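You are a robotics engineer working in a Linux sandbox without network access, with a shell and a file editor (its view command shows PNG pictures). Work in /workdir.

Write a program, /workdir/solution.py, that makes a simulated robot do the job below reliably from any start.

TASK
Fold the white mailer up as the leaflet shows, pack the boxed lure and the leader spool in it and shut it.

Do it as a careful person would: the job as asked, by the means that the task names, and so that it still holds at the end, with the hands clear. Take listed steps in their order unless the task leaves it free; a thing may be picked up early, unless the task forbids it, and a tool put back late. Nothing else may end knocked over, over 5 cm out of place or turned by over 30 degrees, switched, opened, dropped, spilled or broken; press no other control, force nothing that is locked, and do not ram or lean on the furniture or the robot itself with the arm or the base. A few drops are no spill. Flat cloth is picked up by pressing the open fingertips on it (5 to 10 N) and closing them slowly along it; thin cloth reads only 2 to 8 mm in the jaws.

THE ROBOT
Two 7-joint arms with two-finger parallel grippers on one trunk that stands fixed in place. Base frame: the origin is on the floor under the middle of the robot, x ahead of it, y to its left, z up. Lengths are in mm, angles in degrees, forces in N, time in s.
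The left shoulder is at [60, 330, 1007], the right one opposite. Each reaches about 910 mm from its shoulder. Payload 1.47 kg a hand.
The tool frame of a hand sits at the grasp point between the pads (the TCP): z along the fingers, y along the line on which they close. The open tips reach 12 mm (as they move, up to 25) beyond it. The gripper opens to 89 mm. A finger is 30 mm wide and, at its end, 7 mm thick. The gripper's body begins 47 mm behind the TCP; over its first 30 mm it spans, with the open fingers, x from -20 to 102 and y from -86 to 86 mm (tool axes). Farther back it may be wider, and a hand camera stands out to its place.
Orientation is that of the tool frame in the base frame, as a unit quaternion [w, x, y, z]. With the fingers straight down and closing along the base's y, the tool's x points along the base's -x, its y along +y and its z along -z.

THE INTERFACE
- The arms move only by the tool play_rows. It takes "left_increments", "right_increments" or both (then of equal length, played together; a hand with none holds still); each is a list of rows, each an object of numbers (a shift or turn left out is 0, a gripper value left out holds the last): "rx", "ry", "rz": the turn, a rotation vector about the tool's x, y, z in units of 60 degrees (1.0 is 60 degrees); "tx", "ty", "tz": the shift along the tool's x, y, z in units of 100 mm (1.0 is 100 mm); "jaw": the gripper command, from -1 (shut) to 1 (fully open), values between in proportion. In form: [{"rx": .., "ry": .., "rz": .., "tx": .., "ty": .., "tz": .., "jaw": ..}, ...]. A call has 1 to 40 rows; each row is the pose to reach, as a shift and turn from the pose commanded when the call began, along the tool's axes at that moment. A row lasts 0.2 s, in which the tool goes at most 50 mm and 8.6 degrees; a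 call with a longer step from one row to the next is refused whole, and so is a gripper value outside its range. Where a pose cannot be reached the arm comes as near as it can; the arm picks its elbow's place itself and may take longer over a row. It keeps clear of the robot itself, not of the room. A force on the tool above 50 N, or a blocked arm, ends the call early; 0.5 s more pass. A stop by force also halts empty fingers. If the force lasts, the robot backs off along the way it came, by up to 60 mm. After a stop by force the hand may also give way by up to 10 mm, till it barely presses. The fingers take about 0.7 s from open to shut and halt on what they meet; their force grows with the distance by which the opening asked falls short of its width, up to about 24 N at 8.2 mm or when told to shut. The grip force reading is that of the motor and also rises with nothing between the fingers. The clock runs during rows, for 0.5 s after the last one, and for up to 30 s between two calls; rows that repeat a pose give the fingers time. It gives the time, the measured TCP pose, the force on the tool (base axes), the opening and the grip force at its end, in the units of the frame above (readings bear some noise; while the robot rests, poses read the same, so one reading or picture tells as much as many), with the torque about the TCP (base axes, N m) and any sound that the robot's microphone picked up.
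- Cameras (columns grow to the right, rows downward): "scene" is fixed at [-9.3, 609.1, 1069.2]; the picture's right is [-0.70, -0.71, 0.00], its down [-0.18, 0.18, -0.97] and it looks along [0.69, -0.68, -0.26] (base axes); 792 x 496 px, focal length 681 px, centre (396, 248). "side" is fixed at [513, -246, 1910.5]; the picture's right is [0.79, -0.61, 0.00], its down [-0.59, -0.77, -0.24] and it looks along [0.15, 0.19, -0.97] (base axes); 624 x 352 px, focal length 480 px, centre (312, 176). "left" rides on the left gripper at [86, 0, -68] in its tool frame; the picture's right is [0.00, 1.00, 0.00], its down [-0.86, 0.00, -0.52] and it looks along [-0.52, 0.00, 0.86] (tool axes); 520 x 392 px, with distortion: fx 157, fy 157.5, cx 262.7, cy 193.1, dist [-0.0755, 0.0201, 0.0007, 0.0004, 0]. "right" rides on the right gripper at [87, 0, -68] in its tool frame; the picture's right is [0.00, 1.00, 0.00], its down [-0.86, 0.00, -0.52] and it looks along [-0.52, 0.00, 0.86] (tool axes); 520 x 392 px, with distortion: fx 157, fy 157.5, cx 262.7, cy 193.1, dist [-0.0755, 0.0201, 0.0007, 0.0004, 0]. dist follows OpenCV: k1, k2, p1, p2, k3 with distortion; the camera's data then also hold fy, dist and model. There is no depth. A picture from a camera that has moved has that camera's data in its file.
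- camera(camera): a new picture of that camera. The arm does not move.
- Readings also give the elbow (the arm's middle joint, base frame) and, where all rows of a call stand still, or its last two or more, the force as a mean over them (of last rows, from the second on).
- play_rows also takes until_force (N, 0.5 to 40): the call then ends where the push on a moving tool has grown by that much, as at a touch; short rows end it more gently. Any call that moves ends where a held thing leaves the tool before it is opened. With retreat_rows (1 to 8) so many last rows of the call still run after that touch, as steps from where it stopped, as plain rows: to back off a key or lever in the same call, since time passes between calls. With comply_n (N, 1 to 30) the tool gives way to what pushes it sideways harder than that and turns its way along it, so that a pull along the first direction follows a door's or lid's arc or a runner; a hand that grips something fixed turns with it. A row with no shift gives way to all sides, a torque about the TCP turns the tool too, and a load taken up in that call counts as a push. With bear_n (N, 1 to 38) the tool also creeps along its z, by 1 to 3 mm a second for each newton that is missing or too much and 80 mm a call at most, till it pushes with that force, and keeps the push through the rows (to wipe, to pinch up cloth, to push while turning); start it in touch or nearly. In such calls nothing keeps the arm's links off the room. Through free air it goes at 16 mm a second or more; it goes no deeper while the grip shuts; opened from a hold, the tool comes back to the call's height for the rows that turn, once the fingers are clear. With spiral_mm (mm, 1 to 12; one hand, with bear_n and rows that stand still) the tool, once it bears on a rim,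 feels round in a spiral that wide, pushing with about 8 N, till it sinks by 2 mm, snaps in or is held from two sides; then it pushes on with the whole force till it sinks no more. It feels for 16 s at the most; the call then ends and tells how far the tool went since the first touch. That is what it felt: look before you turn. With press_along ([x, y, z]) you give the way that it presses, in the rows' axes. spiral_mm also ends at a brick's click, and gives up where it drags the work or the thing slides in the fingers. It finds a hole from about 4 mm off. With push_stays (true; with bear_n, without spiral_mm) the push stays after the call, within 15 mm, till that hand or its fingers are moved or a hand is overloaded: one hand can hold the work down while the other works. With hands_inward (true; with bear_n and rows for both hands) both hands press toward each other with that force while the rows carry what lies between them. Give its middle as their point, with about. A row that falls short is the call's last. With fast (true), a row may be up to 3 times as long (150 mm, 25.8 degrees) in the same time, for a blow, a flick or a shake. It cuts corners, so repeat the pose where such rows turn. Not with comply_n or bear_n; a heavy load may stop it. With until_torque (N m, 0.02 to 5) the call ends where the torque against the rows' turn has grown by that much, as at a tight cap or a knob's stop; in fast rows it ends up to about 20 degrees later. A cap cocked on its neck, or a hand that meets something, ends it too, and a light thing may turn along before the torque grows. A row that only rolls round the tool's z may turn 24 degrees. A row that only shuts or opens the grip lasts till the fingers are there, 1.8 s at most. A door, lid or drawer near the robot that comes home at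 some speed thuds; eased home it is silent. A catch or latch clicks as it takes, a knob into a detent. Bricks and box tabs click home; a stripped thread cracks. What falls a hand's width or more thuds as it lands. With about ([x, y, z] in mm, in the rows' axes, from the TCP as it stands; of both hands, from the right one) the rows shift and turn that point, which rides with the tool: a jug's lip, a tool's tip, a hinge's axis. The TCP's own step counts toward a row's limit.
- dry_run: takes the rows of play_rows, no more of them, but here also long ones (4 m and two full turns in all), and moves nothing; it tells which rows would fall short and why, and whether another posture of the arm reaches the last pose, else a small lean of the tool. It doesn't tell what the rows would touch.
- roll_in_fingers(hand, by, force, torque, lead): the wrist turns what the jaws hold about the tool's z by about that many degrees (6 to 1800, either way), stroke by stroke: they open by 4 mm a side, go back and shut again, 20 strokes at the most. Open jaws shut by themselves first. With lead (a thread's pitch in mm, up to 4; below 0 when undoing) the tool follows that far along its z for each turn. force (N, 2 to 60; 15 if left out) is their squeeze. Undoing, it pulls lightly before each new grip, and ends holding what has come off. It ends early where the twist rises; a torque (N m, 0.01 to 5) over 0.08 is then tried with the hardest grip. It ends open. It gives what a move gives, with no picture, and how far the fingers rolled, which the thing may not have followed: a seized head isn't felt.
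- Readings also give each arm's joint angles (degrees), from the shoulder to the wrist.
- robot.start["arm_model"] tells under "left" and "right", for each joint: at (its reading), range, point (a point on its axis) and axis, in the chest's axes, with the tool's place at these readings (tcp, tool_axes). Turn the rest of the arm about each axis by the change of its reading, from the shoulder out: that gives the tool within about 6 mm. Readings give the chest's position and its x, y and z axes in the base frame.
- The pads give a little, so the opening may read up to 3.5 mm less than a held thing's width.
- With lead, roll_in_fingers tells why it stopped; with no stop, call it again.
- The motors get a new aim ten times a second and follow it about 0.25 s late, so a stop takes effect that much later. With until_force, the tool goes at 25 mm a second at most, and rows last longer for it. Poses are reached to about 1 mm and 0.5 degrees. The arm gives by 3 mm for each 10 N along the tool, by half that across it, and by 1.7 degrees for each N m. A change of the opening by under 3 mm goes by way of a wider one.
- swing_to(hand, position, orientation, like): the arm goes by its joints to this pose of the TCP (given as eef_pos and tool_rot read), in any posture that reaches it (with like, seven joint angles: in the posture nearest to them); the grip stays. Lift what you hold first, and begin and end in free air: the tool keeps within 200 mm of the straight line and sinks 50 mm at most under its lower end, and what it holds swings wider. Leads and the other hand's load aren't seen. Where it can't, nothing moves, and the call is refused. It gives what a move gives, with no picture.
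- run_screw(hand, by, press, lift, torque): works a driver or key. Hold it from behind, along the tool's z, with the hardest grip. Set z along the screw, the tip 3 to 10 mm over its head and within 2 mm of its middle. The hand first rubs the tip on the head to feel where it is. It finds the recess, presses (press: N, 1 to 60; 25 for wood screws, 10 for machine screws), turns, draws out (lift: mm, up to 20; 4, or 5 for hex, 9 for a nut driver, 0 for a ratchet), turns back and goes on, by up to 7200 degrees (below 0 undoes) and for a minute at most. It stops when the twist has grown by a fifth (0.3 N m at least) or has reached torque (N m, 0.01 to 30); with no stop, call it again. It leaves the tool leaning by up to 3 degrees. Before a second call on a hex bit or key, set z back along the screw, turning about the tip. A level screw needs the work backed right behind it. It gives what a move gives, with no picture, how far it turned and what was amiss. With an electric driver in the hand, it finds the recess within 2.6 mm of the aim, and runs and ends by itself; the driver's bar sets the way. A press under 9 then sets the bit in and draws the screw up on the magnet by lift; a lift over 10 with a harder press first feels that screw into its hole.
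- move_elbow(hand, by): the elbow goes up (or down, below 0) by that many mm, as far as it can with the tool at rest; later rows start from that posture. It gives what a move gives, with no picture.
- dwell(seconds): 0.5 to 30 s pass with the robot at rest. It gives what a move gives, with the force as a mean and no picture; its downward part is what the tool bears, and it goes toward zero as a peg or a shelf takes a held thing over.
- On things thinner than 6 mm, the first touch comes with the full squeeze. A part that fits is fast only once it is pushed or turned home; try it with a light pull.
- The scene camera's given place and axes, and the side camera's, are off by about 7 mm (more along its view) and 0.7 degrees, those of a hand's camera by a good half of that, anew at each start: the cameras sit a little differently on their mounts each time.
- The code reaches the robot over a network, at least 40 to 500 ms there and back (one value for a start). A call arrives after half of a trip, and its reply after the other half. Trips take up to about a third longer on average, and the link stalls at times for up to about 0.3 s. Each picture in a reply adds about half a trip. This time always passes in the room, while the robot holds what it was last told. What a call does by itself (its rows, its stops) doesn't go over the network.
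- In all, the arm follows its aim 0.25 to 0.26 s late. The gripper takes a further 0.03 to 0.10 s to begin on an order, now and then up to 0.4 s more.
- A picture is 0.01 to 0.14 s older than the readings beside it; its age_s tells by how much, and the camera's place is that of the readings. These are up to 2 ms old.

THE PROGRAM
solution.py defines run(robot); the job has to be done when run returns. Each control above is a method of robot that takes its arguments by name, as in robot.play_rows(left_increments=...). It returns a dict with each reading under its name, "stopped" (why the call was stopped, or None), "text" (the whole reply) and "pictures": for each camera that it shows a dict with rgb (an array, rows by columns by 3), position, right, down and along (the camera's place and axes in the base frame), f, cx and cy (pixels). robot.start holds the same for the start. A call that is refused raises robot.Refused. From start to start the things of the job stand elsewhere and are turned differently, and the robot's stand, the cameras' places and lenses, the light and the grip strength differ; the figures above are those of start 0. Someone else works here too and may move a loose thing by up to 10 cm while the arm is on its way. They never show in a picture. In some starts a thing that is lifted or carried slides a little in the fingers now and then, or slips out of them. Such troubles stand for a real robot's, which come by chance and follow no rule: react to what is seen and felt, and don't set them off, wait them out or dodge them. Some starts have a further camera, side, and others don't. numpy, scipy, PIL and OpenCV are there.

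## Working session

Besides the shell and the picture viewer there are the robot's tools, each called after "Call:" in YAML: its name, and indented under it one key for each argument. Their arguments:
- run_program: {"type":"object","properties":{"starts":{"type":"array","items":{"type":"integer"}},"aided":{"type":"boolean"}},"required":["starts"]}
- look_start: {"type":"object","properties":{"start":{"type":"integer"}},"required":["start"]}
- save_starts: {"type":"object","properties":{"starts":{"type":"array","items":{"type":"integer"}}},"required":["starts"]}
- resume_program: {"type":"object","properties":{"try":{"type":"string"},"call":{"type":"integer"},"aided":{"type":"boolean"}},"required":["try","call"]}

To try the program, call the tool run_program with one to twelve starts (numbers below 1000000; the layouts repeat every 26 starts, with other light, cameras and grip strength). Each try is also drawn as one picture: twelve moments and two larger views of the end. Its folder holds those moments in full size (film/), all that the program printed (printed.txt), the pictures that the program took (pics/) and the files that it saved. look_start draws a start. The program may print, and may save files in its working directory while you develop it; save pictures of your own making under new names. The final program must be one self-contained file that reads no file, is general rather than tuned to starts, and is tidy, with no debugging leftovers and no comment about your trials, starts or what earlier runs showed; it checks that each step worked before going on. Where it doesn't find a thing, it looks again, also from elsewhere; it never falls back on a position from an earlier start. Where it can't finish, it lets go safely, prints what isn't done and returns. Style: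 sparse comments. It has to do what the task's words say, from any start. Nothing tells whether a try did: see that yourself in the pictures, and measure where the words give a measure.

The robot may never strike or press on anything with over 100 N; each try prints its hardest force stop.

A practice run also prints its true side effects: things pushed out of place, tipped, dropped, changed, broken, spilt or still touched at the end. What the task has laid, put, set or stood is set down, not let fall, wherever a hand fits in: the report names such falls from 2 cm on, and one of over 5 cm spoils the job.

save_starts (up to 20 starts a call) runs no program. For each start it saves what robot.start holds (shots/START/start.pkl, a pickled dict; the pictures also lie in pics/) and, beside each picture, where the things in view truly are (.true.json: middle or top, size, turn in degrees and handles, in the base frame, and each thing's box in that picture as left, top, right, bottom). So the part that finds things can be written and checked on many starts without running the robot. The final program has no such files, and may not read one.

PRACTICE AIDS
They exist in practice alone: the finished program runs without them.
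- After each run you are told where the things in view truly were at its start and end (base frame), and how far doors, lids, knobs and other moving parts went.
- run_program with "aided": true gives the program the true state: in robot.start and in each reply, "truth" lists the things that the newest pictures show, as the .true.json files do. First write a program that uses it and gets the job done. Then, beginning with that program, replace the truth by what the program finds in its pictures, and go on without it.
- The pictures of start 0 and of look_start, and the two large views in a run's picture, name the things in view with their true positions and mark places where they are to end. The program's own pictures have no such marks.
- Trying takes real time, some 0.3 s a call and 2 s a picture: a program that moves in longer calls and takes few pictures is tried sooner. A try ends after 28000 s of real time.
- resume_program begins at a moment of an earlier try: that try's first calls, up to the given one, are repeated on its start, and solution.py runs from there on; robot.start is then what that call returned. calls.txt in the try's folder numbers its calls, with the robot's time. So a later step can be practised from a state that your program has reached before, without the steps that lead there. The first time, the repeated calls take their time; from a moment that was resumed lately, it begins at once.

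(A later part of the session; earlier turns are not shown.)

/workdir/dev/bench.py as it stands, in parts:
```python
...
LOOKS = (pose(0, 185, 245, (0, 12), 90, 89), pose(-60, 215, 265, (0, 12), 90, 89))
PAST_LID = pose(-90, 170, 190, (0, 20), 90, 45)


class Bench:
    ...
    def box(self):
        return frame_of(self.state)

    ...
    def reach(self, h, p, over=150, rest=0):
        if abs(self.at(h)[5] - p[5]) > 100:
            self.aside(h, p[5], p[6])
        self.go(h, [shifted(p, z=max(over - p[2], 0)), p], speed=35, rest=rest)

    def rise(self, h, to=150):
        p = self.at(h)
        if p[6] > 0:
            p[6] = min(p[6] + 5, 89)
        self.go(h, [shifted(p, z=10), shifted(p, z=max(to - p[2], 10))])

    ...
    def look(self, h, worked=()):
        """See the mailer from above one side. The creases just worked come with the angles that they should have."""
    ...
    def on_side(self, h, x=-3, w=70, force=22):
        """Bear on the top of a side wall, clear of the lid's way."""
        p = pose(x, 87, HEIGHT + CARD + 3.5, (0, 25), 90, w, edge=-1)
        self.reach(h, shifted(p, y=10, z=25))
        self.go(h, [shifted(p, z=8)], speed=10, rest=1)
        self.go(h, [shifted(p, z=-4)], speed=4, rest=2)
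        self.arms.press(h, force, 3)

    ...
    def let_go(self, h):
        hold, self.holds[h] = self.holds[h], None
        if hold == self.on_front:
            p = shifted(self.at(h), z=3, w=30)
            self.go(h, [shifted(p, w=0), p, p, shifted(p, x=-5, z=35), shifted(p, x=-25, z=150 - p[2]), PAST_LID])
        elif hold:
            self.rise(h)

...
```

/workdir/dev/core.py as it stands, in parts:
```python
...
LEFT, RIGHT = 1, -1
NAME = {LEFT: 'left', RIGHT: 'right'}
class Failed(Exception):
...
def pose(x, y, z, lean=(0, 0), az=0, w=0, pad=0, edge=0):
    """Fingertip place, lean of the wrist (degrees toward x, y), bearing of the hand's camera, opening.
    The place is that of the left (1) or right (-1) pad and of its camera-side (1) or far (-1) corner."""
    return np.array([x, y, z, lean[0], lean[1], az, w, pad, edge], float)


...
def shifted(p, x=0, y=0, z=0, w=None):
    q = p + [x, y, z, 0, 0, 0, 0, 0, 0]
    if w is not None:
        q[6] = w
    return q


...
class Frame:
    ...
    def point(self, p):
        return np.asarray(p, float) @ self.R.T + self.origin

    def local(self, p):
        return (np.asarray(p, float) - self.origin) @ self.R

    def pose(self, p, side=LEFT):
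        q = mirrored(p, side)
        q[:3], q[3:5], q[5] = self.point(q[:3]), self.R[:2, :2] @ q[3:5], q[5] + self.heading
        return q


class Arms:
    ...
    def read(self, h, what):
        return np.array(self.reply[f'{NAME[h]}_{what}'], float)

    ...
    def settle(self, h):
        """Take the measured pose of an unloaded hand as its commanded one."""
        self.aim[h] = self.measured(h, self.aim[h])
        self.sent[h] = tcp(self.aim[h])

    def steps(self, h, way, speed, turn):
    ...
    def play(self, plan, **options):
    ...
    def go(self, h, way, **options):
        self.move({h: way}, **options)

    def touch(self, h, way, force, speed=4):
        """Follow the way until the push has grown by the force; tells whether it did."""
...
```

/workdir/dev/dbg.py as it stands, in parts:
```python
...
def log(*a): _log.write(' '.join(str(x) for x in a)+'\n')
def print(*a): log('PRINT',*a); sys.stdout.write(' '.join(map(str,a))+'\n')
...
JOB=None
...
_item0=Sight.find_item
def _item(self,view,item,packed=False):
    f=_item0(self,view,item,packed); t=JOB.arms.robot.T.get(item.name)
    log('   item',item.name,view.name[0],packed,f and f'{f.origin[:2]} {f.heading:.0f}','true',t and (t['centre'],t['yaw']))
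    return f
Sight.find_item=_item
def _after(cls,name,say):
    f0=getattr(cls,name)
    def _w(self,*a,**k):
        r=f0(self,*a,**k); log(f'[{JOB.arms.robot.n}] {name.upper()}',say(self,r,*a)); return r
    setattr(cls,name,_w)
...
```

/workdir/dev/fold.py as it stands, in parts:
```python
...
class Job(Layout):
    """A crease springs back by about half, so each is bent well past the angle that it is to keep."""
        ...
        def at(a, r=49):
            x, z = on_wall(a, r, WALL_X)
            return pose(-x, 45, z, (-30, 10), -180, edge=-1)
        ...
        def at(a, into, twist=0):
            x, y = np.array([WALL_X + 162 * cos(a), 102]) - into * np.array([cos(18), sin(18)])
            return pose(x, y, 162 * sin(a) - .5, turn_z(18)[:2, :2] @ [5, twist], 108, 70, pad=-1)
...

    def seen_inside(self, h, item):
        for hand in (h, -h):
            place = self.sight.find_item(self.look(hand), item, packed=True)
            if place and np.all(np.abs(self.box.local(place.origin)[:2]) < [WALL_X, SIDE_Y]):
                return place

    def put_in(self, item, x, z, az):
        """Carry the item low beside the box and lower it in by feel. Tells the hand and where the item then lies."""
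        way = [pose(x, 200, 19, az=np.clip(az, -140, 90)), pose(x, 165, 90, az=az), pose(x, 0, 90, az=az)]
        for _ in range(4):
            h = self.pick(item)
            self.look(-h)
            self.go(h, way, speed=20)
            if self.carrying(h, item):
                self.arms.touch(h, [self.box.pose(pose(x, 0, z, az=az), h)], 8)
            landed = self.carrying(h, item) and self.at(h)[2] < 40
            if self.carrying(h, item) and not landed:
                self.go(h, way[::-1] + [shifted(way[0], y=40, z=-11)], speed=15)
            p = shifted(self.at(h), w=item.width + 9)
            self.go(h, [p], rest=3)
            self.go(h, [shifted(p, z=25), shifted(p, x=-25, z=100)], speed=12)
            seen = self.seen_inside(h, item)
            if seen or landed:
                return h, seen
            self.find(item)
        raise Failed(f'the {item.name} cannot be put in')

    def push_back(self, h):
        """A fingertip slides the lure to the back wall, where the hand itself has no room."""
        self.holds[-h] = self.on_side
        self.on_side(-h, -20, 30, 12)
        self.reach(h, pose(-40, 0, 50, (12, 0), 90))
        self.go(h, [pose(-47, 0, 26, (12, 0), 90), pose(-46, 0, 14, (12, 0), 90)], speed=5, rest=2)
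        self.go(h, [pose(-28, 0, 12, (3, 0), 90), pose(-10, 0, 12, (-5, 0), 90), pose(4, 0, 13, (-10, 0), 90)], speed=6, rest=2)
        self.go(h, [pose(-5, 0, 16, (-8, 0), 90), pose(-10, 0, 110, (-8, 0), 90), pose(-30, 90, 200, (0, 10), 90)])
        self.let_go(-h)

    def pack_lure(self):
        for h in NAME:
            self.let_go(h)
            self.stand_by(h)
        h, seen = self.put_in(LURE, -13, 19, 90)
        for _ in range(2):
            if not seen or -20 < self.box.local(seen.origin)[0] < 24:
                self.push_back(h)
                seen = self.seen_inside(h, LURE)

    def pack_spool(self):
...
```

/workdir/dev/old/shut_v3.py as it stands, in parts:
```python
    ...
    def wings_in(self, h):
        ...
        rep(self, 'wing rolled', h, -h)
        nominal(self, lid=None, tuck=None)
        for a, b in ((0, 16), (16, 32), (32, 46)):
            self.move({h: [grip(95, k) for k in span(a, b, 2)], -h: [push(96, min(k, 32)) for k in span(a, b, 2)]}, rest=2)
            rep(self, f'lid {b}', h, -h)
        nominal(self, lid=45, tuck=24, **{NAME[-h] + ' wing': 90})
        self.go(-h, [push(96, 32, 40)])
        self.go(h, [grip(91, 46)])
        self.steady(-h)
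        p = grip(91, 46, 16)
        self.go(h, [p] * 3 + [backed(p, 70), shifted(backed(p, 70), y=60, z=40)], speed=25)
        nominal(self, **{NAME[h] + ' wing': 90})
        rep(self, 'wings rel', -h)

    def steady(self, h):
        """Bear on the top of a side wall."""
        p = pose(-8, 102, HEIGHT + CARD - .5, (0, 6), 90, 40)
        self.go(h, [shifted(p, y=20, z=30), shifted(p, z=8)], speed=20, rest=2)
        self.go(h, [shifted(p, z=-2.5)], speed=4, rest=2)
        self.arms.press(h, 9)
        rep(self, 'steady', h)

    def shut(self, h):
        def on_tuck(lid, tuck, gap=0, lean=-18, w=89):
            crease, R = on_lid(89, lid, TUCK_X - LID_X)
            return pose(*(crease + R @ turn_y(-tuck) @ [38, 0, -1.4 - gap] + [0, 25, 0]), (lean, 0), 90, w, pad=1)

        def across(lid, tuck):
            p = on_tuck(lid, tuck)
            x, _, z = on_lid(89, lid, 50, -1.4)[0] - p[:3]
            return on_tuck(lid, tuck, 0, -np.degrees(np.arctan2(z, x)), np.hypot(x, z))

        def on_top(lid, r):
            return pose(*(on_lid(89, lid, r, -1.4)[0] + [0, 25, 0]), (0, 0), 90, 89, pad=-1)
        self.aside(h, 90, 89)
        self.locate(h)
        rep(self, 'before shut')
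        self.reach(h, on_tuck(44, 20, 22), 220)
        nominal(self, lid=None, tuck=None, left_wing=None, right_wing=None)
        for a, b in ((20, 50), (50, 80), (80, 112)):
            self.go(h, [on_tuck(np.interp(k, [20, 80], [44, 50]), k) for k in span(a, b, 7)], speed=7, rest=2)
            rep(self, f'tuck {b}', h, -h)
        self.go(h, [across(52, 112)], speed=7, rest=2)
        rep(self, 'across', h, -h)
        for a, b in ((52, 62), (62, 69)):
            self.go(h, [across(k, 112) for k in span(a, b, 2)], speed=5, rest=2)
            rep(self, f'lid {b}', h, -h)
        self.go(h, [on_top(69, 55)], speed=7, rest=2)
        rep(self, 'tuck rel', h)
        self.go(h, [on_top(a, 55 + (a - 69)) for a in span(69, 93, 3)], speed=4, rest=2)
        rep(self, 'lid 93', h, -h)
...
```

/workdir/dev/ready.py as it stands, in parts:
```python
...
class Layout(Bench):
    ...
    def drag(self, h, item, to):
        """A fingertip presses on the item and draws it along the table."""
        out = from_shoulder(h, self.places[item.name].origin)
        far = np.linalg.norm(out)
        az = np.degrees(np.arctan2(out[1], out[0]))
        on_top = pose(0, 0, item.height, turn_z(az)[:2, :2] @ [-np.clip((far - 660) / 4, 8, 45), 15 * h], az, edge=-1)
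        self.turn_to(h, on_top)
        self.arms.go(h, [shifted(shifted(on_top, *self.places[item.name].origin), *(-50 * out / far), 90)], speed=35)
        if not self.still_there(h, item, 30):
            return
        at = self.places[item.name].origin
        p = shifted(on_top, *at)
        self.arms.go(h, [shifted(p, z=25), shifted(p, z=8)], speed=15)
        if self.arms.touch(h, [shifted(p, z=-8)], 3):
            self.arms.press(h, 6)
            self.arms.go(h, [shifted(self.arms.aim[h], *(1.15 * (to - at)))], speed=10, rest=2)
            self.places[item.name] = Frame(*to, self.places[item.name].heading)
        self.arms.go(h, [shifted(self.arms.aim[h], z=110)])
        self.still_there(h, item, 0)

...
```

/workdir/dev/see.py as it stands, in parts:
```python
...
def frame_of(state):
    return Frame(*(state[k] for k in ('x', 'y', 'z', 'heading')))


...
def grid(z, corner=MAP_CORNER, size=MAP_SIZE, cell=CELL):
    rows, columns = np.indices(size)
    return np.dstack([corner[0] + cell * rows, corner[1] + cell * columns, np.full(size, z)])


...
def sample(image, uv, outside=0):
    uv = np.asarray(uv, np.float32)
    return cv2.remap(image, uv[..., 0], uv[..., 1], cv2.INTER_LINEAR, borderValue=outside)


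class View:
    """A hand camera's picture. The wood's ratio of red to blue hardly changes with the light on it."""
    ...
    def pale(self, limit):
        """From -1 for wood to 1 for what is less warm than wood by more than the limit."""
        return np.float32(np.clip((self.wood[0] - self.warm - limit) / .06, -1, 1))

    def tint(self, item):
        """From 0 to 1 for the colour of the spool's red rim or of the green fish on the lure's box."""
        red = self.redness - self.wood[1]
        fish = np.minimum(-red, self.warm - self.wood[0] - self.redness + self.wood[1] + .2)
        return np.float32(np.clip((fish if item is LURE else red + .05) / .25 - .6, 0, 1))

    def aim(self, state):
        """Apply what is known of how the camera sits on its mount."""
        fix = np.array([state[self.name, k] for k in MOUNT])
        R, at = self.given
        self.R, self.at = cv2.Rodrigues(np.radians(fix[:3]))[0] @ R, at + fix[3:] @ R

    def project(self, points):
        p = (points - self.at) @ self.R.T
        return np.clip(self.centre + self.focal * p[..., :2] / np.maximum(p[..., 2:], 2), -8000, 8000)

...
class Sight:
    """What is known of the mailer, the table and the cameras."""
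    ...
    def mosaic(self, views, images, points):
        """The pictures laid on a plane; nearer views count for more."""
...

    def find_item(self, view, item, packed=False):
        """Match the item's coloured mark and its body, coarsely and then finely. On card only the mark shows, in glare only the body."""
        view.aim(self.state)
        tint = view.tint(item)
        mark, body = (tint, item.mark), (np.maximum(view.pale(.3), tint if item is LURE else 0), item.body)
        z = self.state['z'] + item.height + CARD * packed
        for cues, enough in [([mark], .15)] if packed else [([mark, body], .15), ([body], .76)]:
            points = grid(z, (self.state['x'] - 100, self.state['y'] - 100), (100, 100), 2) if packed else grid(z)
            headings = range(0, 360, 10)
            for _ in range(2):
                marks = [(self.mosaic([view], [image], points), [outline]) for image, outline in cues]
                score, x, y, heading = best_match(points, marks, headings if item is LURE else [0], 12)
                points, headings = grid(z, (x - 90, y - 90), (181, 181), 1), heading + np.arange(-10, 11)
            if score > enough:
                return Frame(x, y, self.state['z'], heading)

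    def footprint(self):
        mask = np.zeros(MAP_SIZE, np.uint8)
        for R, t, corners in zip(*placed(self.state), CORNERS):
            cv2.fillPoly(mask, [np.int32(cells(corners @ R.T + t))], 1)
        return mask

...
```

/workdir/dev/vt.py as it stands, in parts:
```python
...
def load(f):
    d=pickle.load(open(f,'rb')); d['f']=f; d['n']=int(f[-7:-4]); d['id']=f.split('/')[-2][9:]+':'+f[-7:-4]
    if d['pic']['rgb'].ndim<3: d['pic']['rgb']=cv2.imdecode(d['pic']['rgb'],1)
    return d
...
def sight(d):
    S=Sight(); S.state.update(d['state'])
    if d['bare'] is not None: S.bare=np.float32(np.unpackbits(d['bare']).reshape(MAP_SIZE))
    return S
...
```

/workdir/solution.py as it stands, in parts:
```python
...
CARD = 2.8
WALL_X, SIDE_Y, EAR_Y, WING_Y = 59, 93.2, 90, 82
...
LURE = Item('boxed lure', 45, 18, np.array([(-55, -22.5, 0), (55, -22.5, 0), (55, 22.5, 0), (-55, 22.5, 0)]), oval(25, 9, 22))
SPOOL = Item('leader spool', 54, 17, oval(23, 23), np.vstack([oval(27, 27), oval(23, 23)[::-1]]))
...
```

```bash
cd /workdir/dev; cp see.py see_064.py; cp core.py core_064.py; cp ready.py ready_064.py; python3 - <<'E'
def sub(f,a,b):
    s=open(f).read(); assert s.count(a)==1,(f,a,s.count(a)); open(f,'w').write(s.replace(a,b))
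sub('see.py','''    def find_item(self, view, item, packed=False):
        """Match the item's coloured mark and its body, coarsely and then finely. On card only the mark shows, in glare only the body."""
''','''    def find_item(self, view, item):
        """Match the item's coloured mark and its body, coarsely and then finely. In glare only the body shows."""
''')
sub('see.py','''        z = self.state['z'] + item.height + CARD * packed
        for cues, enough in [([mark], .15)] if packed else [([mark, body], .15), ([body], .76)]:
            points = grid(z, (self.state['x'] - 100, self.state['y'] - 100), (100, 100), 2) if packed else grid(z)
            headings = range(0, 360, 10)
''','''        z = self.state['z'] + item.height
        for cues, enough in (([mark, body], .15), ([body], .76)):
            points, headings = grid(z), range(0, 360, 10)
''')
sub('see.py','''    def footprint(self):
''','''    def find_colours(self, view, item):
        """Middle and half extent, in the box's frame, of the patch in or beside it that has the item's colours."""
        points = grid(item.height, (-80, -230), (81, 231), 2)
        colours = np.maximum(view.tint(item), view.pale(.68) if item is LURE else 0)
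        patches = cv2.morphologyEx(np.uint8(self.mosaic([view], [colours], frame_of(self.state).point(points)) > .3),
                                   cv2.MORPH_CLOSE, np.ones((9, 9)))
        hulls = [cv2.convexHull(c) for c in cv2.findContours(patches, cv2.RETR_EXTERNAL, cv2.CHAIN_APPROX_SIMPLE)[0]]
        hulls = [hull for hull in hulls if cv2.contourArea(hull) > 100]
        if hulls:
            columns, rows = max(hulls, key=cv2.contourArea)[:, 0].T
            low, high = points[rows.min(), columns.min(), :2], points[rows.max(), columns.max(), :2]
            return (high + low) / 2, (high - low) / 2

    def footprint(self):
''')
s=open('core.py').read().rstrip('\n')
tail=open('core.py').read()[len(s):]
open('core.py','w').write(s+'''

    def rub(self, h, way, force):
        """Follow the way, bearing on what lies below however it slopes, and lift off."""
        self.play({h: self.steps(h, way, 1.5, 8)[:40]}, bear_n=force)
        self.settle(h)
        self.go(h, [shifted(self.aim[h], z=20)], rest=3)
        self.settle(h)'''+tail)
sub('bench.py','''PAST_LID = pose(-90, 170, 190, (0, 20), 90, 45)
''','''PAST_LID = pose(-90, 170, 190, (0, 20), 90, 45)
LOOK_IN = pose(-40, 5, 170, az=90, w=80)
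''')
s=open('fold.py').read()
a=s.index('    def seen_inside('); b=s.index('    def put_in(')
s=s[:a]+'''    def steady(self, h):
        self.holds[h] = self.on_side
        self.on_side(h, -20, 30, 12)

    def nudge(self, h, x, y, by):
        """A fingertip comes down on what lies there and draws it along."""
        p = pose(x, y, 115, (np.interp(x, [-46, -28, -10, 4], [12, 3, -5, -10]), 0), 90)
        self.steady(-h)
        self.reach(h, p)
        if self.arms.touch(h, [self.box.pose(shifted(p, z=-105), h)], 3):
            self.arms.rub(h, [self.box.pose(shifted(self.at(h), *by), h)], 7)
        self.go(h, [shifted(self.at(h), z=50), pose(-30, 90, 200, (0, 10), 90)])
        self.let_go(-h)

    def clear_of_walls(self, h, item, to):
        """Draw the item away from a wall that it lies on or too near for the lid's flaps. Tells its x if it lies inside."""
        for _ in range(7):
            self.reach(h, LOOK_IN)
            view = self.view(h)
            self.look(h)
            patch = self.sight.find_colours(view, item)
            if not patch:
                return None
            (x, y), (_, half) = patch
            h, y = LEFT if y > 0 else RIGHT, abs(y)
            if abs(x) > WALL_X or y - half > SIDE_Y + 15:
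                return None
            if y > EAR_Y:
                self.nudge(h, min(x, 10), SIDE_Y + 22, (0, 55))
            elif y + half > WING_Y - 11 or x < to - 7:
                self.nudge(h, min(x, 14), min(y + half - 18, 68), (max(to - x, 0), -y))
            else:
                return x
        raise Failed(f'the {item.name} cannot be moved off the wall')

'''+s[b:]
open('fold.py','w').write(s)
sub('fold.py','''            seen = self.seen_inside(h, item)
            if seen or landed:
''','''            seen = self.clear_of_walls(h, item, x)
            if seen is not None or landed:
''')
sub('fold.py','''        self.holds[-h] = self.on_side
        self.on_side(-h, -20, 30, 12)
        self.reach(h, pose(-40''','''        self.steady(-h)
        self.reach(h, pose(-40''')
sub('fold.py','''            if not seen or -20 < self.box.local(seen.origin)[0] < 24:
                self.push_back(h)
                seen = self.seen_inside(h, LURE)
''','''            if seen is None or seen < 24:
                self.push_back(h)
                seen = self.clear_of_walls(h, LURE, -13)
''')
sub('ready.py','''        self.arms.go(h, [shifted(p, z=25), shifted(p, z=8)], speed=15)
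''','''        self.arms.go(h, [shifted(p, z=45)], speed=15)
''')
sub('dbg.py','''def _item(self,view,item,packed=False):
    f=_item0(self,view,item,packed);''','''def _item(self,view,item,packed=False):
    f=_item0(self,view,item);''')
sub('dbg.py','''def _after(cls,name,say):''','''def _true(item):
    t=JOB.arms.robot.T.get(item.name)
    return t and f"{JOB.box.local(t['centre'])} yaw {t['yaw']:.0f} tilt {t['tilt']:.0f}"+('' if item.name in JOB.arms.robot.seen else ' OLD')
_col0=Sight.find_colours
def _col(self,view,item):
    f=_col0(self,view,item); log('X  patch',item.name[-5:],view.name[0],*(f or ['None']),'true',_true(item)); return f
Sight.find_colours=_col
def _after(cls,name,say):''')
E
cat > hk4.py <<'E'

_LAY=[(568, 0), (579, -59), (683, -10), (685, 36), (571, 122), (631, 31), (580, 48), (570, 0), (631, -164), (535, -35), (557, 112), (568, -96), (570, 113), (567, 23), (561, -161), (608, 117), (580, -58), (583, -17), (569, -6), (569, 102), (611, -12), (614, 71), (579, 60), (572, 48), (595, 76), (579, 94)]
def _k(s):
    t=s.arms.robot.start['truth']; t=t.get('things',t) if isinstance(t,dict) else t
    c=[x for x in t if x['name']=='white mailer'][0]['centre']
    return int(np.argmin([np.hypot(c[0]-a,c[1]-b) for a,b in _LAY[12:24]]))
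_DROPS={'boxed lure':[[45],[38],[55],[65],[78],[145,85],[130,50],[115,33],[100,22],[90,70],[160,60],[122,42]],
        'leader spool':[[65],[75],[83],[55],[118,62],[108,70],[98,80],[90],[30],[135,68],[72],[113,78]]}
_go0=Bench.go; _S={'n':{},'item':None,'nudges':0}
_put0=Job.put_in
def _put(self,item,*a):
    _S['item']=item; return _put0(self,item,*a)
Job.put_in=_put
def _go(self,h,way,**k):
    if k.get('speed')==20 and len(way)==3 and way[1][1]==165:
        item=_S['item']; n=_S['n'][item.name]=_S['n'].get(item.name,-1)+1; D=_DROPS[item.name][_k(self)]
        if n<len(D):
            p=shifted(way[2],y=D[n]); _S['nudges']=0
            _go0(self,h,way[:2]+[p,shifted(p,w=item.width+10)],speed=20,rest=3)
            _go0(self,h,[shifted(way[2],w=item.width+10),way[2]],speed=20,rest=4)
            log('X',_k(self),'DROP',item.name,D[n],'->',_true(item)); return
    _go0(self,h,way,**k)
Bench.go=_go
_nudge0=Job.nudge
def _nudge(self,h,x,y,by):
    _S['nudges']+=1; item=_S['item']; t=self.arms.robot.T[item.name]
    if _S['nudges']==3 and t['foot_top_z'][1]>803:
        d=np.sign(by[1]); lean=(np.interp(x, [-46, -28, -10, 4], [12, 3, -5, -10]), 0)
        self.steady(-h); self.reach(h,pose(x,90-60*d,69,lean,90)); self.arms.touch(h,[self.box.pose(pose(x,90+18*d,69,lean,90),h)],6)
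        self.rise(h); self.let_go(-h); log('X  PUSHED',_true(item)); return
    _nudge0(self,h,x,y,by)
Job.nudge=_nudge
_rub0=Arms.rub
def _rub(self,h,way,force):
    a=JOB.at(h)[:3]; _rub0(self,h,way,force); log('X  rub',NAME[h][0],a,JOB.at(h)[:3]-[0,0,20])
Arms.rub=_rub
E
./mk dbg.py hk4.py; cd ..; python3 -m pyflakes solution.py 2>&1 | head; python3 -c "import ast;ast.parse(open('/workdir/solution.py').read())"; cat > /tmp/t2.py <<'E'
import pickle,glob,cv2,numpy as np,sys,os
os.chdir('/workdir/dev'); exec(''.join(open(f+'.py').read() for f in 'core model see bench ready fold'.split())); os.chdir('..')
np.set_printoptions(precision=0,suppress=True)
R={'boxed lure':[],'leader spool':[]}
for d in sorted(glob.glob('runs/05[6-9]_*')+glob.glob('runs/06[0-4]_*')):
    for f in sorted(glob.glob(d+'/view_*.pkl')):
        v=pickle.load(open(f,'rb'))
        if 'seen_inside' not in v.get('where',''): continue
        pic=dict(v['pic']); pic['rgb']=cv2.imdecode(pic['rgb'],1)
        h=LEFT if v['cam']=='left' else RIGHT
        s=Sight(); s.state.update(v['state'])
        view=View(h,{**v['reply'],'pictures':{v['cam']:pic}},s.state)
        for item in (LURE,SPOOL):
            t=frame_of(s.state).local(v['T'][item.name]['centre']); p=s.find_colours(view,item)
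            if abs(t[1])<100 and p: R[item.name].append([*(p[0]-t[:2]),*p[1]])
            elif abs(t[1])<100 or p: print(f,item.name,t,p)
for k,r in R.items(): print(k,len(r)); print(np.percentile(r,[0,10,50,90,100],axis=0))
E
python3 /tmp/t2.py | tail -30
```

```text
python3.13: No module named pyflakes
runs/061_start266/view_225.pkl leader spool [-21.   1.  11.] None
runs/063_start266/view_305.pkl leader spool [-23.  -0.  11.] None
boxed lure 87
[[ -7. -21.   7.  24.]
 [ -6. -10.  13.  43.]
 [ -2.  -2.  19.  47.]
 [ -0.   5.  22.  51.]
 [  4.  17.  24.  54.]]
leader spool 27
[[-22.  -8.   7.  19.]
 [-14.  -6.  15.  19.]
 [ -1.  -0.  28.  23.]
 [  1.   2.  30.  28.]
 [ 22.   4.  30.  29.]]
```

```bash
cd /workdir; cat > /tmp/t3.py <<'E'
import pickle,glob,cv2,numpy as np,sys,os
os.chdir('/workdir/dev'); exec(''.join(open(f+'.py').read() for f in 'core model see bench ready fold'.split())); os.chdir('..')
np.set_printoptions(precision=2,suppress=True,linewidth=160)
L=[];S=[];ims=[]
for d in sorted(glob.glob('runs/05[6-9]_*')+glob.glob('runs/06[0-4]_*')):
    for f in sorted(glob.glob(d+'/view_*.pkl')):
        v=pickle.load(open(f,'rb'))
        if 'seen_inside' not in v.get('where',''): continue
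        pic=dict(v['pic']); pic['rgb']=cv2.imdecode(pic['rgb'],1)
        h=LEFT if v['cam']=='left' else RIGHT
        s=Sight(); s.state.update(v['state']); B=frame_of(s.state)
        view=View(h,{**v['reply'],'pictures':{v['cam']:pic}},s.state)
        t=B.local(v['T']['leader spool']['centre'])
        if abs(t[1])>100: continue
        P=B.point(grid(19,(-70,-110),(71,111),2)); uv=view.project(P)
        p=s.find_colours(view,SPOOL)
        rgb=sample(view.rgb,uv); red=sample(np.float32(view.redness-view.wood[1]),uv); pale=sample(np.float32(view.wood[0]-view.warm),uv)
        g=lambda a:cv2.applyColorMap(np.uint8(np.clip(a,0,1)*255),cv2.COLORMAP_JET)
        ims.append((p[1][0] if p else 0,np.vstack([np.uint8(np.clip(rgb[:,:,::-1]*1.6,0,255)),g((red+.2)/.6),g(pale)])))
ims.sort(key=lambda a:a[0])
cv2.imwrite('/tmp/c.png',cv2.resize(np.hstack([i for _,i in ims[:5]+ims[-1:]]),None,fx=2,fy=2,interpolation=0))
E
python3 /tmp/t3.py
```

```text
(no output)
```

View /tmp/c.png

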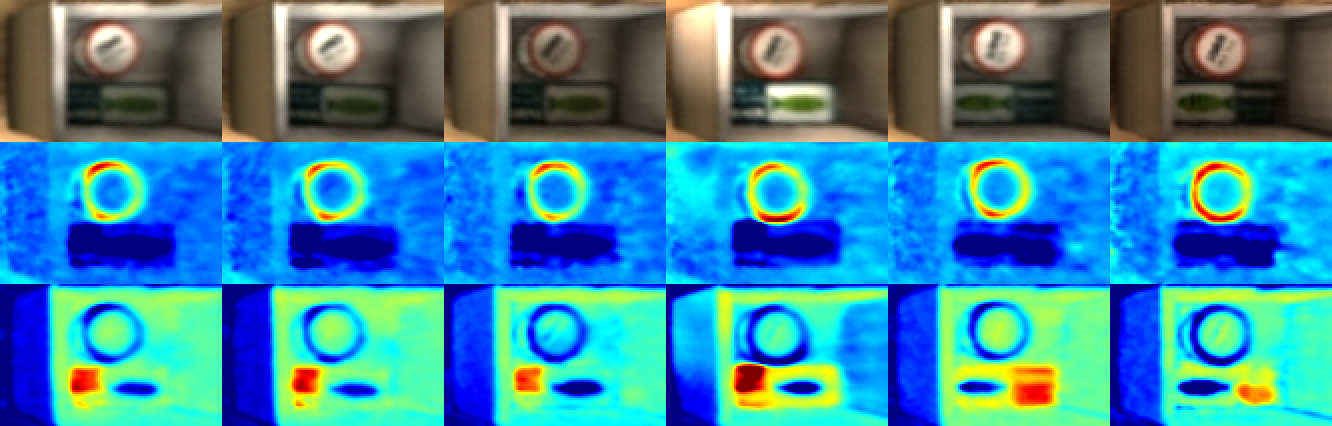

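```bash
cd /workdir/dev; python3 - <<'E'
def sub(f,a,b):
    s=open(f).read(); assert s.count(a)==1,(f,a,s.count(a)); open(f,'w').write(s.replace(a,b))
sub('see.py','''        colours = np.maximum(view.tint(item), view.pale(.68) if item is LURE else 0)
        patches = cv2.morphologyEx(np.uint8(self.mosaic([view], [colours], frame_of(self.state).point(points)) > .3),
                                   cv2.MORPH_CLOSE, np.ones((9, 9)))
''','''        red = self.mosaic([view], [view.redness - view.wood[1]], frame_of(self.state).point(points))
        card = np.median(red[np.all(abs(points[..., :2]) < [WALL_X, SIDE_Y], 2)])
        coloured = cv2.blur(red, (3, 3)) < card - .09 if item is LURE else red > max(card + .12, .08)
        patches = cv2.morphologyEx(np.uint8(coloured), cv2.MORPH_CLOSE, np.ones((5, 5)))
''')
E
./mk dbg.py hk4.py; cd ..; python3 /tmp/t2.py | tail -30; head -c 1500 dev/mock.py
```

```text
runs/057_start216/view_267.pkl boxed lure [-27. 287.   9.] (array([-24., 219.]), array([20., 11.]))
boxed lure 87
[[ -4. -11.  18.  47.]
 [ -2.  -8.  20.  50.]
 [ -1.  -5.  22.  52.]
 [  0.   9.  23.  54.]
 [  0.  11.  24.  56.]]
leader spool 29
[[-2. -6. 29. 28.]
 [-1.  0. 30. 30.]
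 [-0.  2. 30. 32.]
 [ 1.  4. 31. 34.]
 [ 1.  4. 31. 36.]]
import sys, pickle, numpy as np, cv2, os
from scipy.spatial.transform import Rotation as Rot
from scipy.spatial import cKDTree
from kin import Kin
os.chdir('/tmp'); G={}; exec(open('/workdir/solution.py').read(),G)
PANELS,folded,tip_offset=G['PANELS'],G['folded'],G['tip_offset']
def boxes(w):
    t=tip_offset(w,0,0)[2]; B=[]
    for s in (1,-1):
        y=lambda a,b:sorted((s*a,s*b))
        B+=[('tip',(-15,15),y(w/2,w/2+6.5),(t-42,t)),('tip',(-8,8),y(w/2+6.5,w/2+12.5),(t-45,t-11))]
        k=51+35*min(1,w/89)**.8; 
        for f in (0,.33,.66,1):
            yy=(w/2+16)*(1-f)+k*f; zz=(t-45)*(1-f)-42*f
            B.append(('link',(-14,14),y(max(0,yy-22),yy),(zz-8,zz+4)))
    B+=[('body',(-20,28),(-51,51),(-150,-47)),('cam',(75,105),(-21,21),(-98,-62)),('cam',(28,75),(-8,8),(-125,-95)),('back',(-55,-20),(-30,30),(-118,-82)),('wrist',(-37,37),(-37,37),(-260,-150))]
    return B
_c={}
def cloud(w):
    w=round(w/3)*3
    if w not in _c:
        P=[];L=[]
        for n,*r in boxes(w):
            st=4 if n in('tip','link') else 7
            g=np.stack(np.meshgrid(*[np.linspace(a,b,max(2,int((b-a)/st)+1)) for a,b in r],indexing='ij'),-1)
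            m=np.ones(g.shape[:3],bool); m[1:-1,1:-1,1:-1]=False; p=g[m]
            if n=='wrist': p[:,:2]*=37/np.maximum(np.hypot(p[:,0],p[:,1]),37)[:,None]
            P.append(p); L+=[n]*len(p)
        _c[w]=np.vstack(P),np.array(L)
    return _c[w]
def polydist(q,poly):
    a=np.array(poly,float); b=np.roll(a,-1,0); d=b-a; r=q[:,None]-a
   
```

Call:
run_program:
  starts: [272,273,274,275,276,277,278,279,280,281,282,283]
  aided: true

```text
start 272: the program ran to its end; ended at 307 s after 169 calls; force stops 1, the hardest at 50 N; side effects: none; picture: runs/067_start272/film.png
truly, at the start (base frame, mm): white mailer middle [570.0, 113.0, 741.0], turned -86.0 degrees; boxed lure middle [769.0, 363.0, 749.0], turned 66.0 degrees; white mailer inside top [574.0, 113.0, 743.0], turned -86.0 degrees; leader spool middle [783.0, -180.0, 748.0], turned 110.0 degrees
truly, at the end (base frame, mm): white mailer middle [532.0, 14.0, 741.0], turned -99.0 degrees; boxed lure middle [692.0, 356.0, 749.0], turned 66.0 degrees; white mailer inside top [536.0, 13.0, 743.0], turned -99.0 degrees; leader spool middle [681.0, -275.0, 748.0], turned 110.0 degrees; white mailer left front ear middle [482.0, 139.0, 769.0], turned to -0.2 degrees (shut 90.0, open 0.0); white mailer right inner wall middle [501.0, -175.0, 742.0], turned to -0.0 degrees (shut 90.0, open 0.0); white mailer left inner wall middle [563.0, 202.0, 742.0], turned to -0.0 degrees (shut 90.0, open 0.0); white mailer left wall top middle [557.0, 170.0, 742.0], turned to 0.1 degrees (shut 90.0, open 0.0); white mailer right front ear middle [445.0, -90.0, 769.0], turned to -0.3 degrees (shut 90.0, open 0.0); white mailer right wall top middle [506.0, -142.0, 742.0], turned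 to 0.0 degrees (shut 90.0, open 0.0); white mailer left outer wall middle [552.0, 136.0, 741.0], turned to -0.0 degrees (shut 90.0, open 0.0); white mailer right outer wall middle [512.0, -109.0, 742.0], turned to 0.0 degrees (shut 90.0, open 0.0); white mailer front wall middle [463.0, 25.0, 770.0], turned to 69.7 degrees (shut 90.0, open 0.0); white mailer right back ear middle [600.0, -115.0, 742.0], turned to 0.1 degrees (shut 90.0, open 0.0); white mailer left back ear middle [637.0, 114.0, 742.0], turned to 0.4 degrees (shut 90.0, open 0.0); white mailer right lid wing middle [691.0, -118.0, 742.0], turned to 0.0 degrees (shut 90.0, open 0.0)
truly, parts that move: white mailer left front ear turns from 90 (shut) to 0 (open) degrees: -0 at the start, -0.2 to -0 on the way, -0.2 at the end; white mailer left outer wall turns from 90 (shut) to 0 (open) degrees: -0 at the start, -0 to 0.1 on the way, -0 at the end; white mailer left wall top turns from 90 (shut) to 0 (open) degrees: 0 at the start, 0 to 0.2 on the way, 0.1 at the end; white mailer left inner wall turns from 90 (shut) to 0 (open) degrees: 0 at the start, -0.1 to 0 on the way, -0 at the end; white mailer front wall turns from 90 (shut) to 0 (open) degrees: 0 at the start, 0 to 131.7 on the way, 69.7 at the end; white mailer left back ear turns from 90 (shut) to 0 (open) degrees: 0 at the start, 0 to 0.4 on the way, 0.4 at the end; white mailer back wall turns from 90 (shut) to 0 (open) degrees: -0 at the start, -0 to 2.7 on the way, 0 at the end; white mailer right front ear turns from 90 (shut) to 0 (open) degrees: -0 at the start, -0.3 to -0 on the way, -0.3 at the end
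backing off: stopped in row 14 (right hand): the force on the tool passed its limit at 50 N (the readings are from after the stop); the commanded pose is now the measured one
backing off: left hand out of reach, approached as far as the arm can: row 7 (row 7: the arm is stretched; short by 6.0 mm and 0.0 degrees)
backing off: left hand out of reach, approached as far as the arm can: row 7 (row 7: the arm is stretched; short by 5.0 mm and 0.0 degrees)
backing off: left hand out of reach, approached as far as the arm can: row 7 (row 7: the arm is stretched; short by 6.0 mm and 0.0 degrees)
backing off: left hand out of reach, approached as far as the arm can: row 7 (row 7: the arm is stretched; short by 6.0 mm and 0.0 degrees)
Stopped: the back will not stay folded. Not done: raise the front and back walls, fold the right side, fold the left side, pack the boxed lure, pack the leader spool, shut the lid.

start 273: the program ran to its end; ended at 777 s after 339 calls; force stops 0; side effects: leader spool was dropped, not set down; leader spool was let fall 8 cm into its place; picture: runs/067_start273/film.png
truly, at the start (base frame, mm): white mailer middle [567.0, 23.0, 741.0], turned -93.0 degrees; boxed lure middle [791.0, 299.0, 749.0], turned -120.0 degrees; white mailer inside top [571.0, 23.0, 743.0], turned -93.0 degrees; leader spool middle [745.0, -187.0, 748.0], turned -41.0 degrees; white mailer left inner wall middle [576.0, 214.0, 741.0], turned to 0.0 degrees (shut 90.0, open 0.0); white mailer left wall top middle [574.0, 181.0, 741.0], turned to 0.0 degrees (shut 90.0, open 0.0); white mailer left outer wall middle [573.0, 147.0, 741.0], turned to -0.0 degrees (shut 90.0, open 0.0); white mailer left front ear middle [484.0, 144.0,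 741.0], turned to -0.0 degrees (shut 90.0, open 0.0); white mailer left back ear middle [661.0, 135.0, 741.0], turned to 0.0 degrees (shut 90.0, open 0.0); white mailer left lid wing middle [750.0, 120.0, 741.0], turned to 0.0 degrees (shut 90.0, open 0.0); white mailer front wall middle [478.0, 28.0, 741.0], turned to 0.0 degrees (shut 90.0, open 0.0); white mailer back wall middle [657.0, 19.0, 741.0], turned to -0.0 degrees (shut 90.0, open 0.0); white mailer lid middle [744.0, 15.0, 741.0], turned to -0.0 degrees (shut 90.0, open 0.0); white mailer right front ear middle [474.0, -88.0, 741.0], turned to -0.0 degrees (shut 90.0, open 0.0); white mailer right outer wall middle [561.0, -100.0, 741.0], turned to -0.0 degrees (shut 90.0, open 0.0); white mailer right back ear middle [650.0, -97.0, 741.0], turned to 0.0 degrees (shut 90.0, open 0.0)
truly, at the end (base frame, mm): white mailer middle [543.0, 9.0, 741.0], turned -90.0 degrees; boxed lure middle [575.0, 2.0, 752.0], turned -93.0 degrees; white mailer inside top [547.0, 9.0, 743.0], turned -90.0 degrees; leader spool middle [519.0, -21.0, 751.0], turned 1.0 degrees; white mailer right wall top middle [542.0, -81.0, 803.0], turned to 80.6 degrees (shut 90.0, open 0.0); white mailer left wall top middle [544.0, 99.0, 803.0], turned to 80.2 degrees (shut 90.0, open 0.0); white mailer right outer wall middle [542.0, -84.0, 772.0], turned to 89.6 degrees (shut 90.0, open 0.0); white mailer left outer wall middle [544.0, 103.0, 772.0], turned to 89.6 degrees (shut 90.0, open 0.0); white mailer right lid wing middle [543.0, -68.0, 778.0], turned to 102.9 degrees (shut 90.0, open 0.0); white mailer right inner wall middle [542.0, -77.0, 774.0], turned to 98.7 degrees (shut 90.0, open 0.0); white mailer left inner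 wall middle [544.0, 96.0, 774.0], turned to 99.1 degrees (shut 90.0, open 0.0); white mailer left lid wing middle [544.0, 86.0, 778.0], turned to 102.9 degrees (shut 90.0, open 0.0); white mailer right front ear middle [509.0, -81.0, 771.0], turned to 89.5 degrees (shut 90.0, open 0.0); white mailer right back ear middle [574.0, -81.0, 770.0], turned to 89.5 degrees (shut 90.0, open 0.0); white mailer left front ear middle [511.0, 100.0, 771.0], turned to 89.5 degrees (shut 90.0, open 0.0); white mailer left back ear middle [576.0, 99.0, 770.0], turned to 89.5 degrees (shut 90.0, open 0.0)
truly, parts that move: white mailer left inner wall turns from 90 (shut) to 0 (open) degrees: 0 at the start, -1.7 to 107.3 on the way, 99.1 at the end; white mailer left wall top turns from 90 (shut) to 0 (open) degrees: 0 at the start, 0 to 92.2 on the way, 80.2 at the end; white mailer left outer wall turns from 90 (shut) to 0 (open) degrees: -0 at the start, -0 to 90.4 on the way, 89.6 at the end; white mailer left front ear turns from 90 (shut) to 0 (open) degrees: -0 at the start, -14.2 to 145.5 on the way, 89.5 at the end; white mailer left back ear turns from 90 (shut) to 0 (open) degrees: 0 at the start, -73.6 to 142.2 on the way, 89.5 at the end; white mailer left lid wing turns from 90 (shut) to 0 (open) degrees: 0 at the start, 0 to 172 on the way, 102.9 at the end; white mailer front wall turns from 90 (shut) to 0 (open) degrees: 0 at the start, 0 to 141.7 on the way, 89.1 at the end; white mailer back wall turns from 90 (shut) to 0 (open) degrees: -0 at the start, -0 to 161.1 on the way, 91.3 at the end
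The mailer is folded, packed and shut.

start 274: the program ran to its end; ended at 963 s after 397 calls; force stops 0; side effects: leader spool was dropped, not set down; leader spool was let fall 8 cm into its place; picture: runs/067_start274/film.png
truly, at the start (base frame, mm): white mailer middle [561.0, -161.0, 741.0], turned -77.0 degrees; boxed lure middle [814.0, 281.0, 749.0], turned -65.0 degrees; white mailer inside top [565.0, -160.0, 743.0], turned -77.0 degrees; leader spool middle [720.0, -341.0, 748.0], turned -109.0 degrees; teal t-shirt middle [819.0, 605.0, 751.0]
truly, at the end (base frame, mm): white mailer middle [543.0, 8.0, 741.0], turned -90.0 degrees; boxed lure middle [577.0, 9.0, 752.0], turned -90.0 degrees; white mailer inside top [547.0, 8.0, 743.0], turned -90.0 degrees; leader spool middle [522.0, -31.0, 751.0], turned 69.0 degrees; white mailer left wall top middle [543.0, 99.0, 803.0], turned to 80.7 degrees (shut 90.0, open 0.0); white mailer right wall top middle [542.0, -82.0, 803.0], turned to 81.0 degrees (shut 90.0, open 0.0); white mailer left outer wall middle [543.0, 102.0, 772.0], turned to 89.6 degrees (shut 90.0, open 0.0); white mailer right outer wall middle [542.0, -85.0, 772.0], turned to 89.6 degrees (shut 90.0, open 0.0); white mailer left lid wing middle [543.0, 85.0, 778.0], turned to 103.0 degrees (shut 90.0, open 0.0); white mailer left inner wall middle [543.0, 95.0, 774.0], turned to 98.5 degrees (shut 90.0, open 0.0); white mailer right lid wing middle [542.0, -69.0, 778.0], turned to 103.0 degrees (shut 90.0, open 0.0); white mailer right inner wall middle [542.0, -78.0, 774.0], turned to 98.2 degrees (shut 90.0, open 0.0); white mailer left back ear middle [576.0, 98.0, 770.0], turned to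 89.5 degrees (shut 90.0, open 0.0); white mailer right front ear middle [509.0, -81.0, 771.0], turned to 89.5 degrees (shut 90.0, open 0.0); white mailer left front ear middle [510.0, 99.0, 771.0], turned to 89.5 degrees (shut 90.0, open 0.0); white mailer right back ear middle [574.0, -82.0, 770.0], turned to 89.5 degrees (shut 90.0, open 0.0)
truly, parts that move: white mailer left inner wall turns from 90 (shut) to 0 (open) degrees: 0 at the start, -2.2 to 104.2 on the way, 98.5 at the end; white mailer left wall top turns from 90 (shut) to 0 (open) degrees: 0 at the start, 0 to 98.3 on the way, 80.7 at the end; white mailer left outer wall turns from 90 (shut) to 0 (open) degrees: -0 at the start, -0 to 90.4 on the way, 89.6 at the end; white mailer left back ear turns from 90 (shut) to 0 (open) degrees: 0 at the start, -75 to 143.2 on the way, 89.5 at the end; white mailer left front ear turns from 90 (shut) to 0 (open) degrees: -0 at the start, -14.5 to 147.7 on the way, 89.5 at the end; white mailer left lid wing turns from 90 (shut) to 0 (open) degrees: 0 at the start, -0.1 to 172 on the way, 103 at the end; white mailer front wall turns from 90 (shut) to 0 (open) degrees: 0 at the start, 0 to 141.9 on the way, 89.1 at the end; white mailer right front ear turns from 90 (shut) to 0 (open) degrees: -0 at the start, -14.5 to 146.8 on the way, 89.5 at the end
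The mailer is folded, packed and shut.

start 275: the program ran to its end; ended at 281 s after 147 calls; force stops 1, the hardest at 50 N; side effects: none; picture: runs/067_start275/film.png
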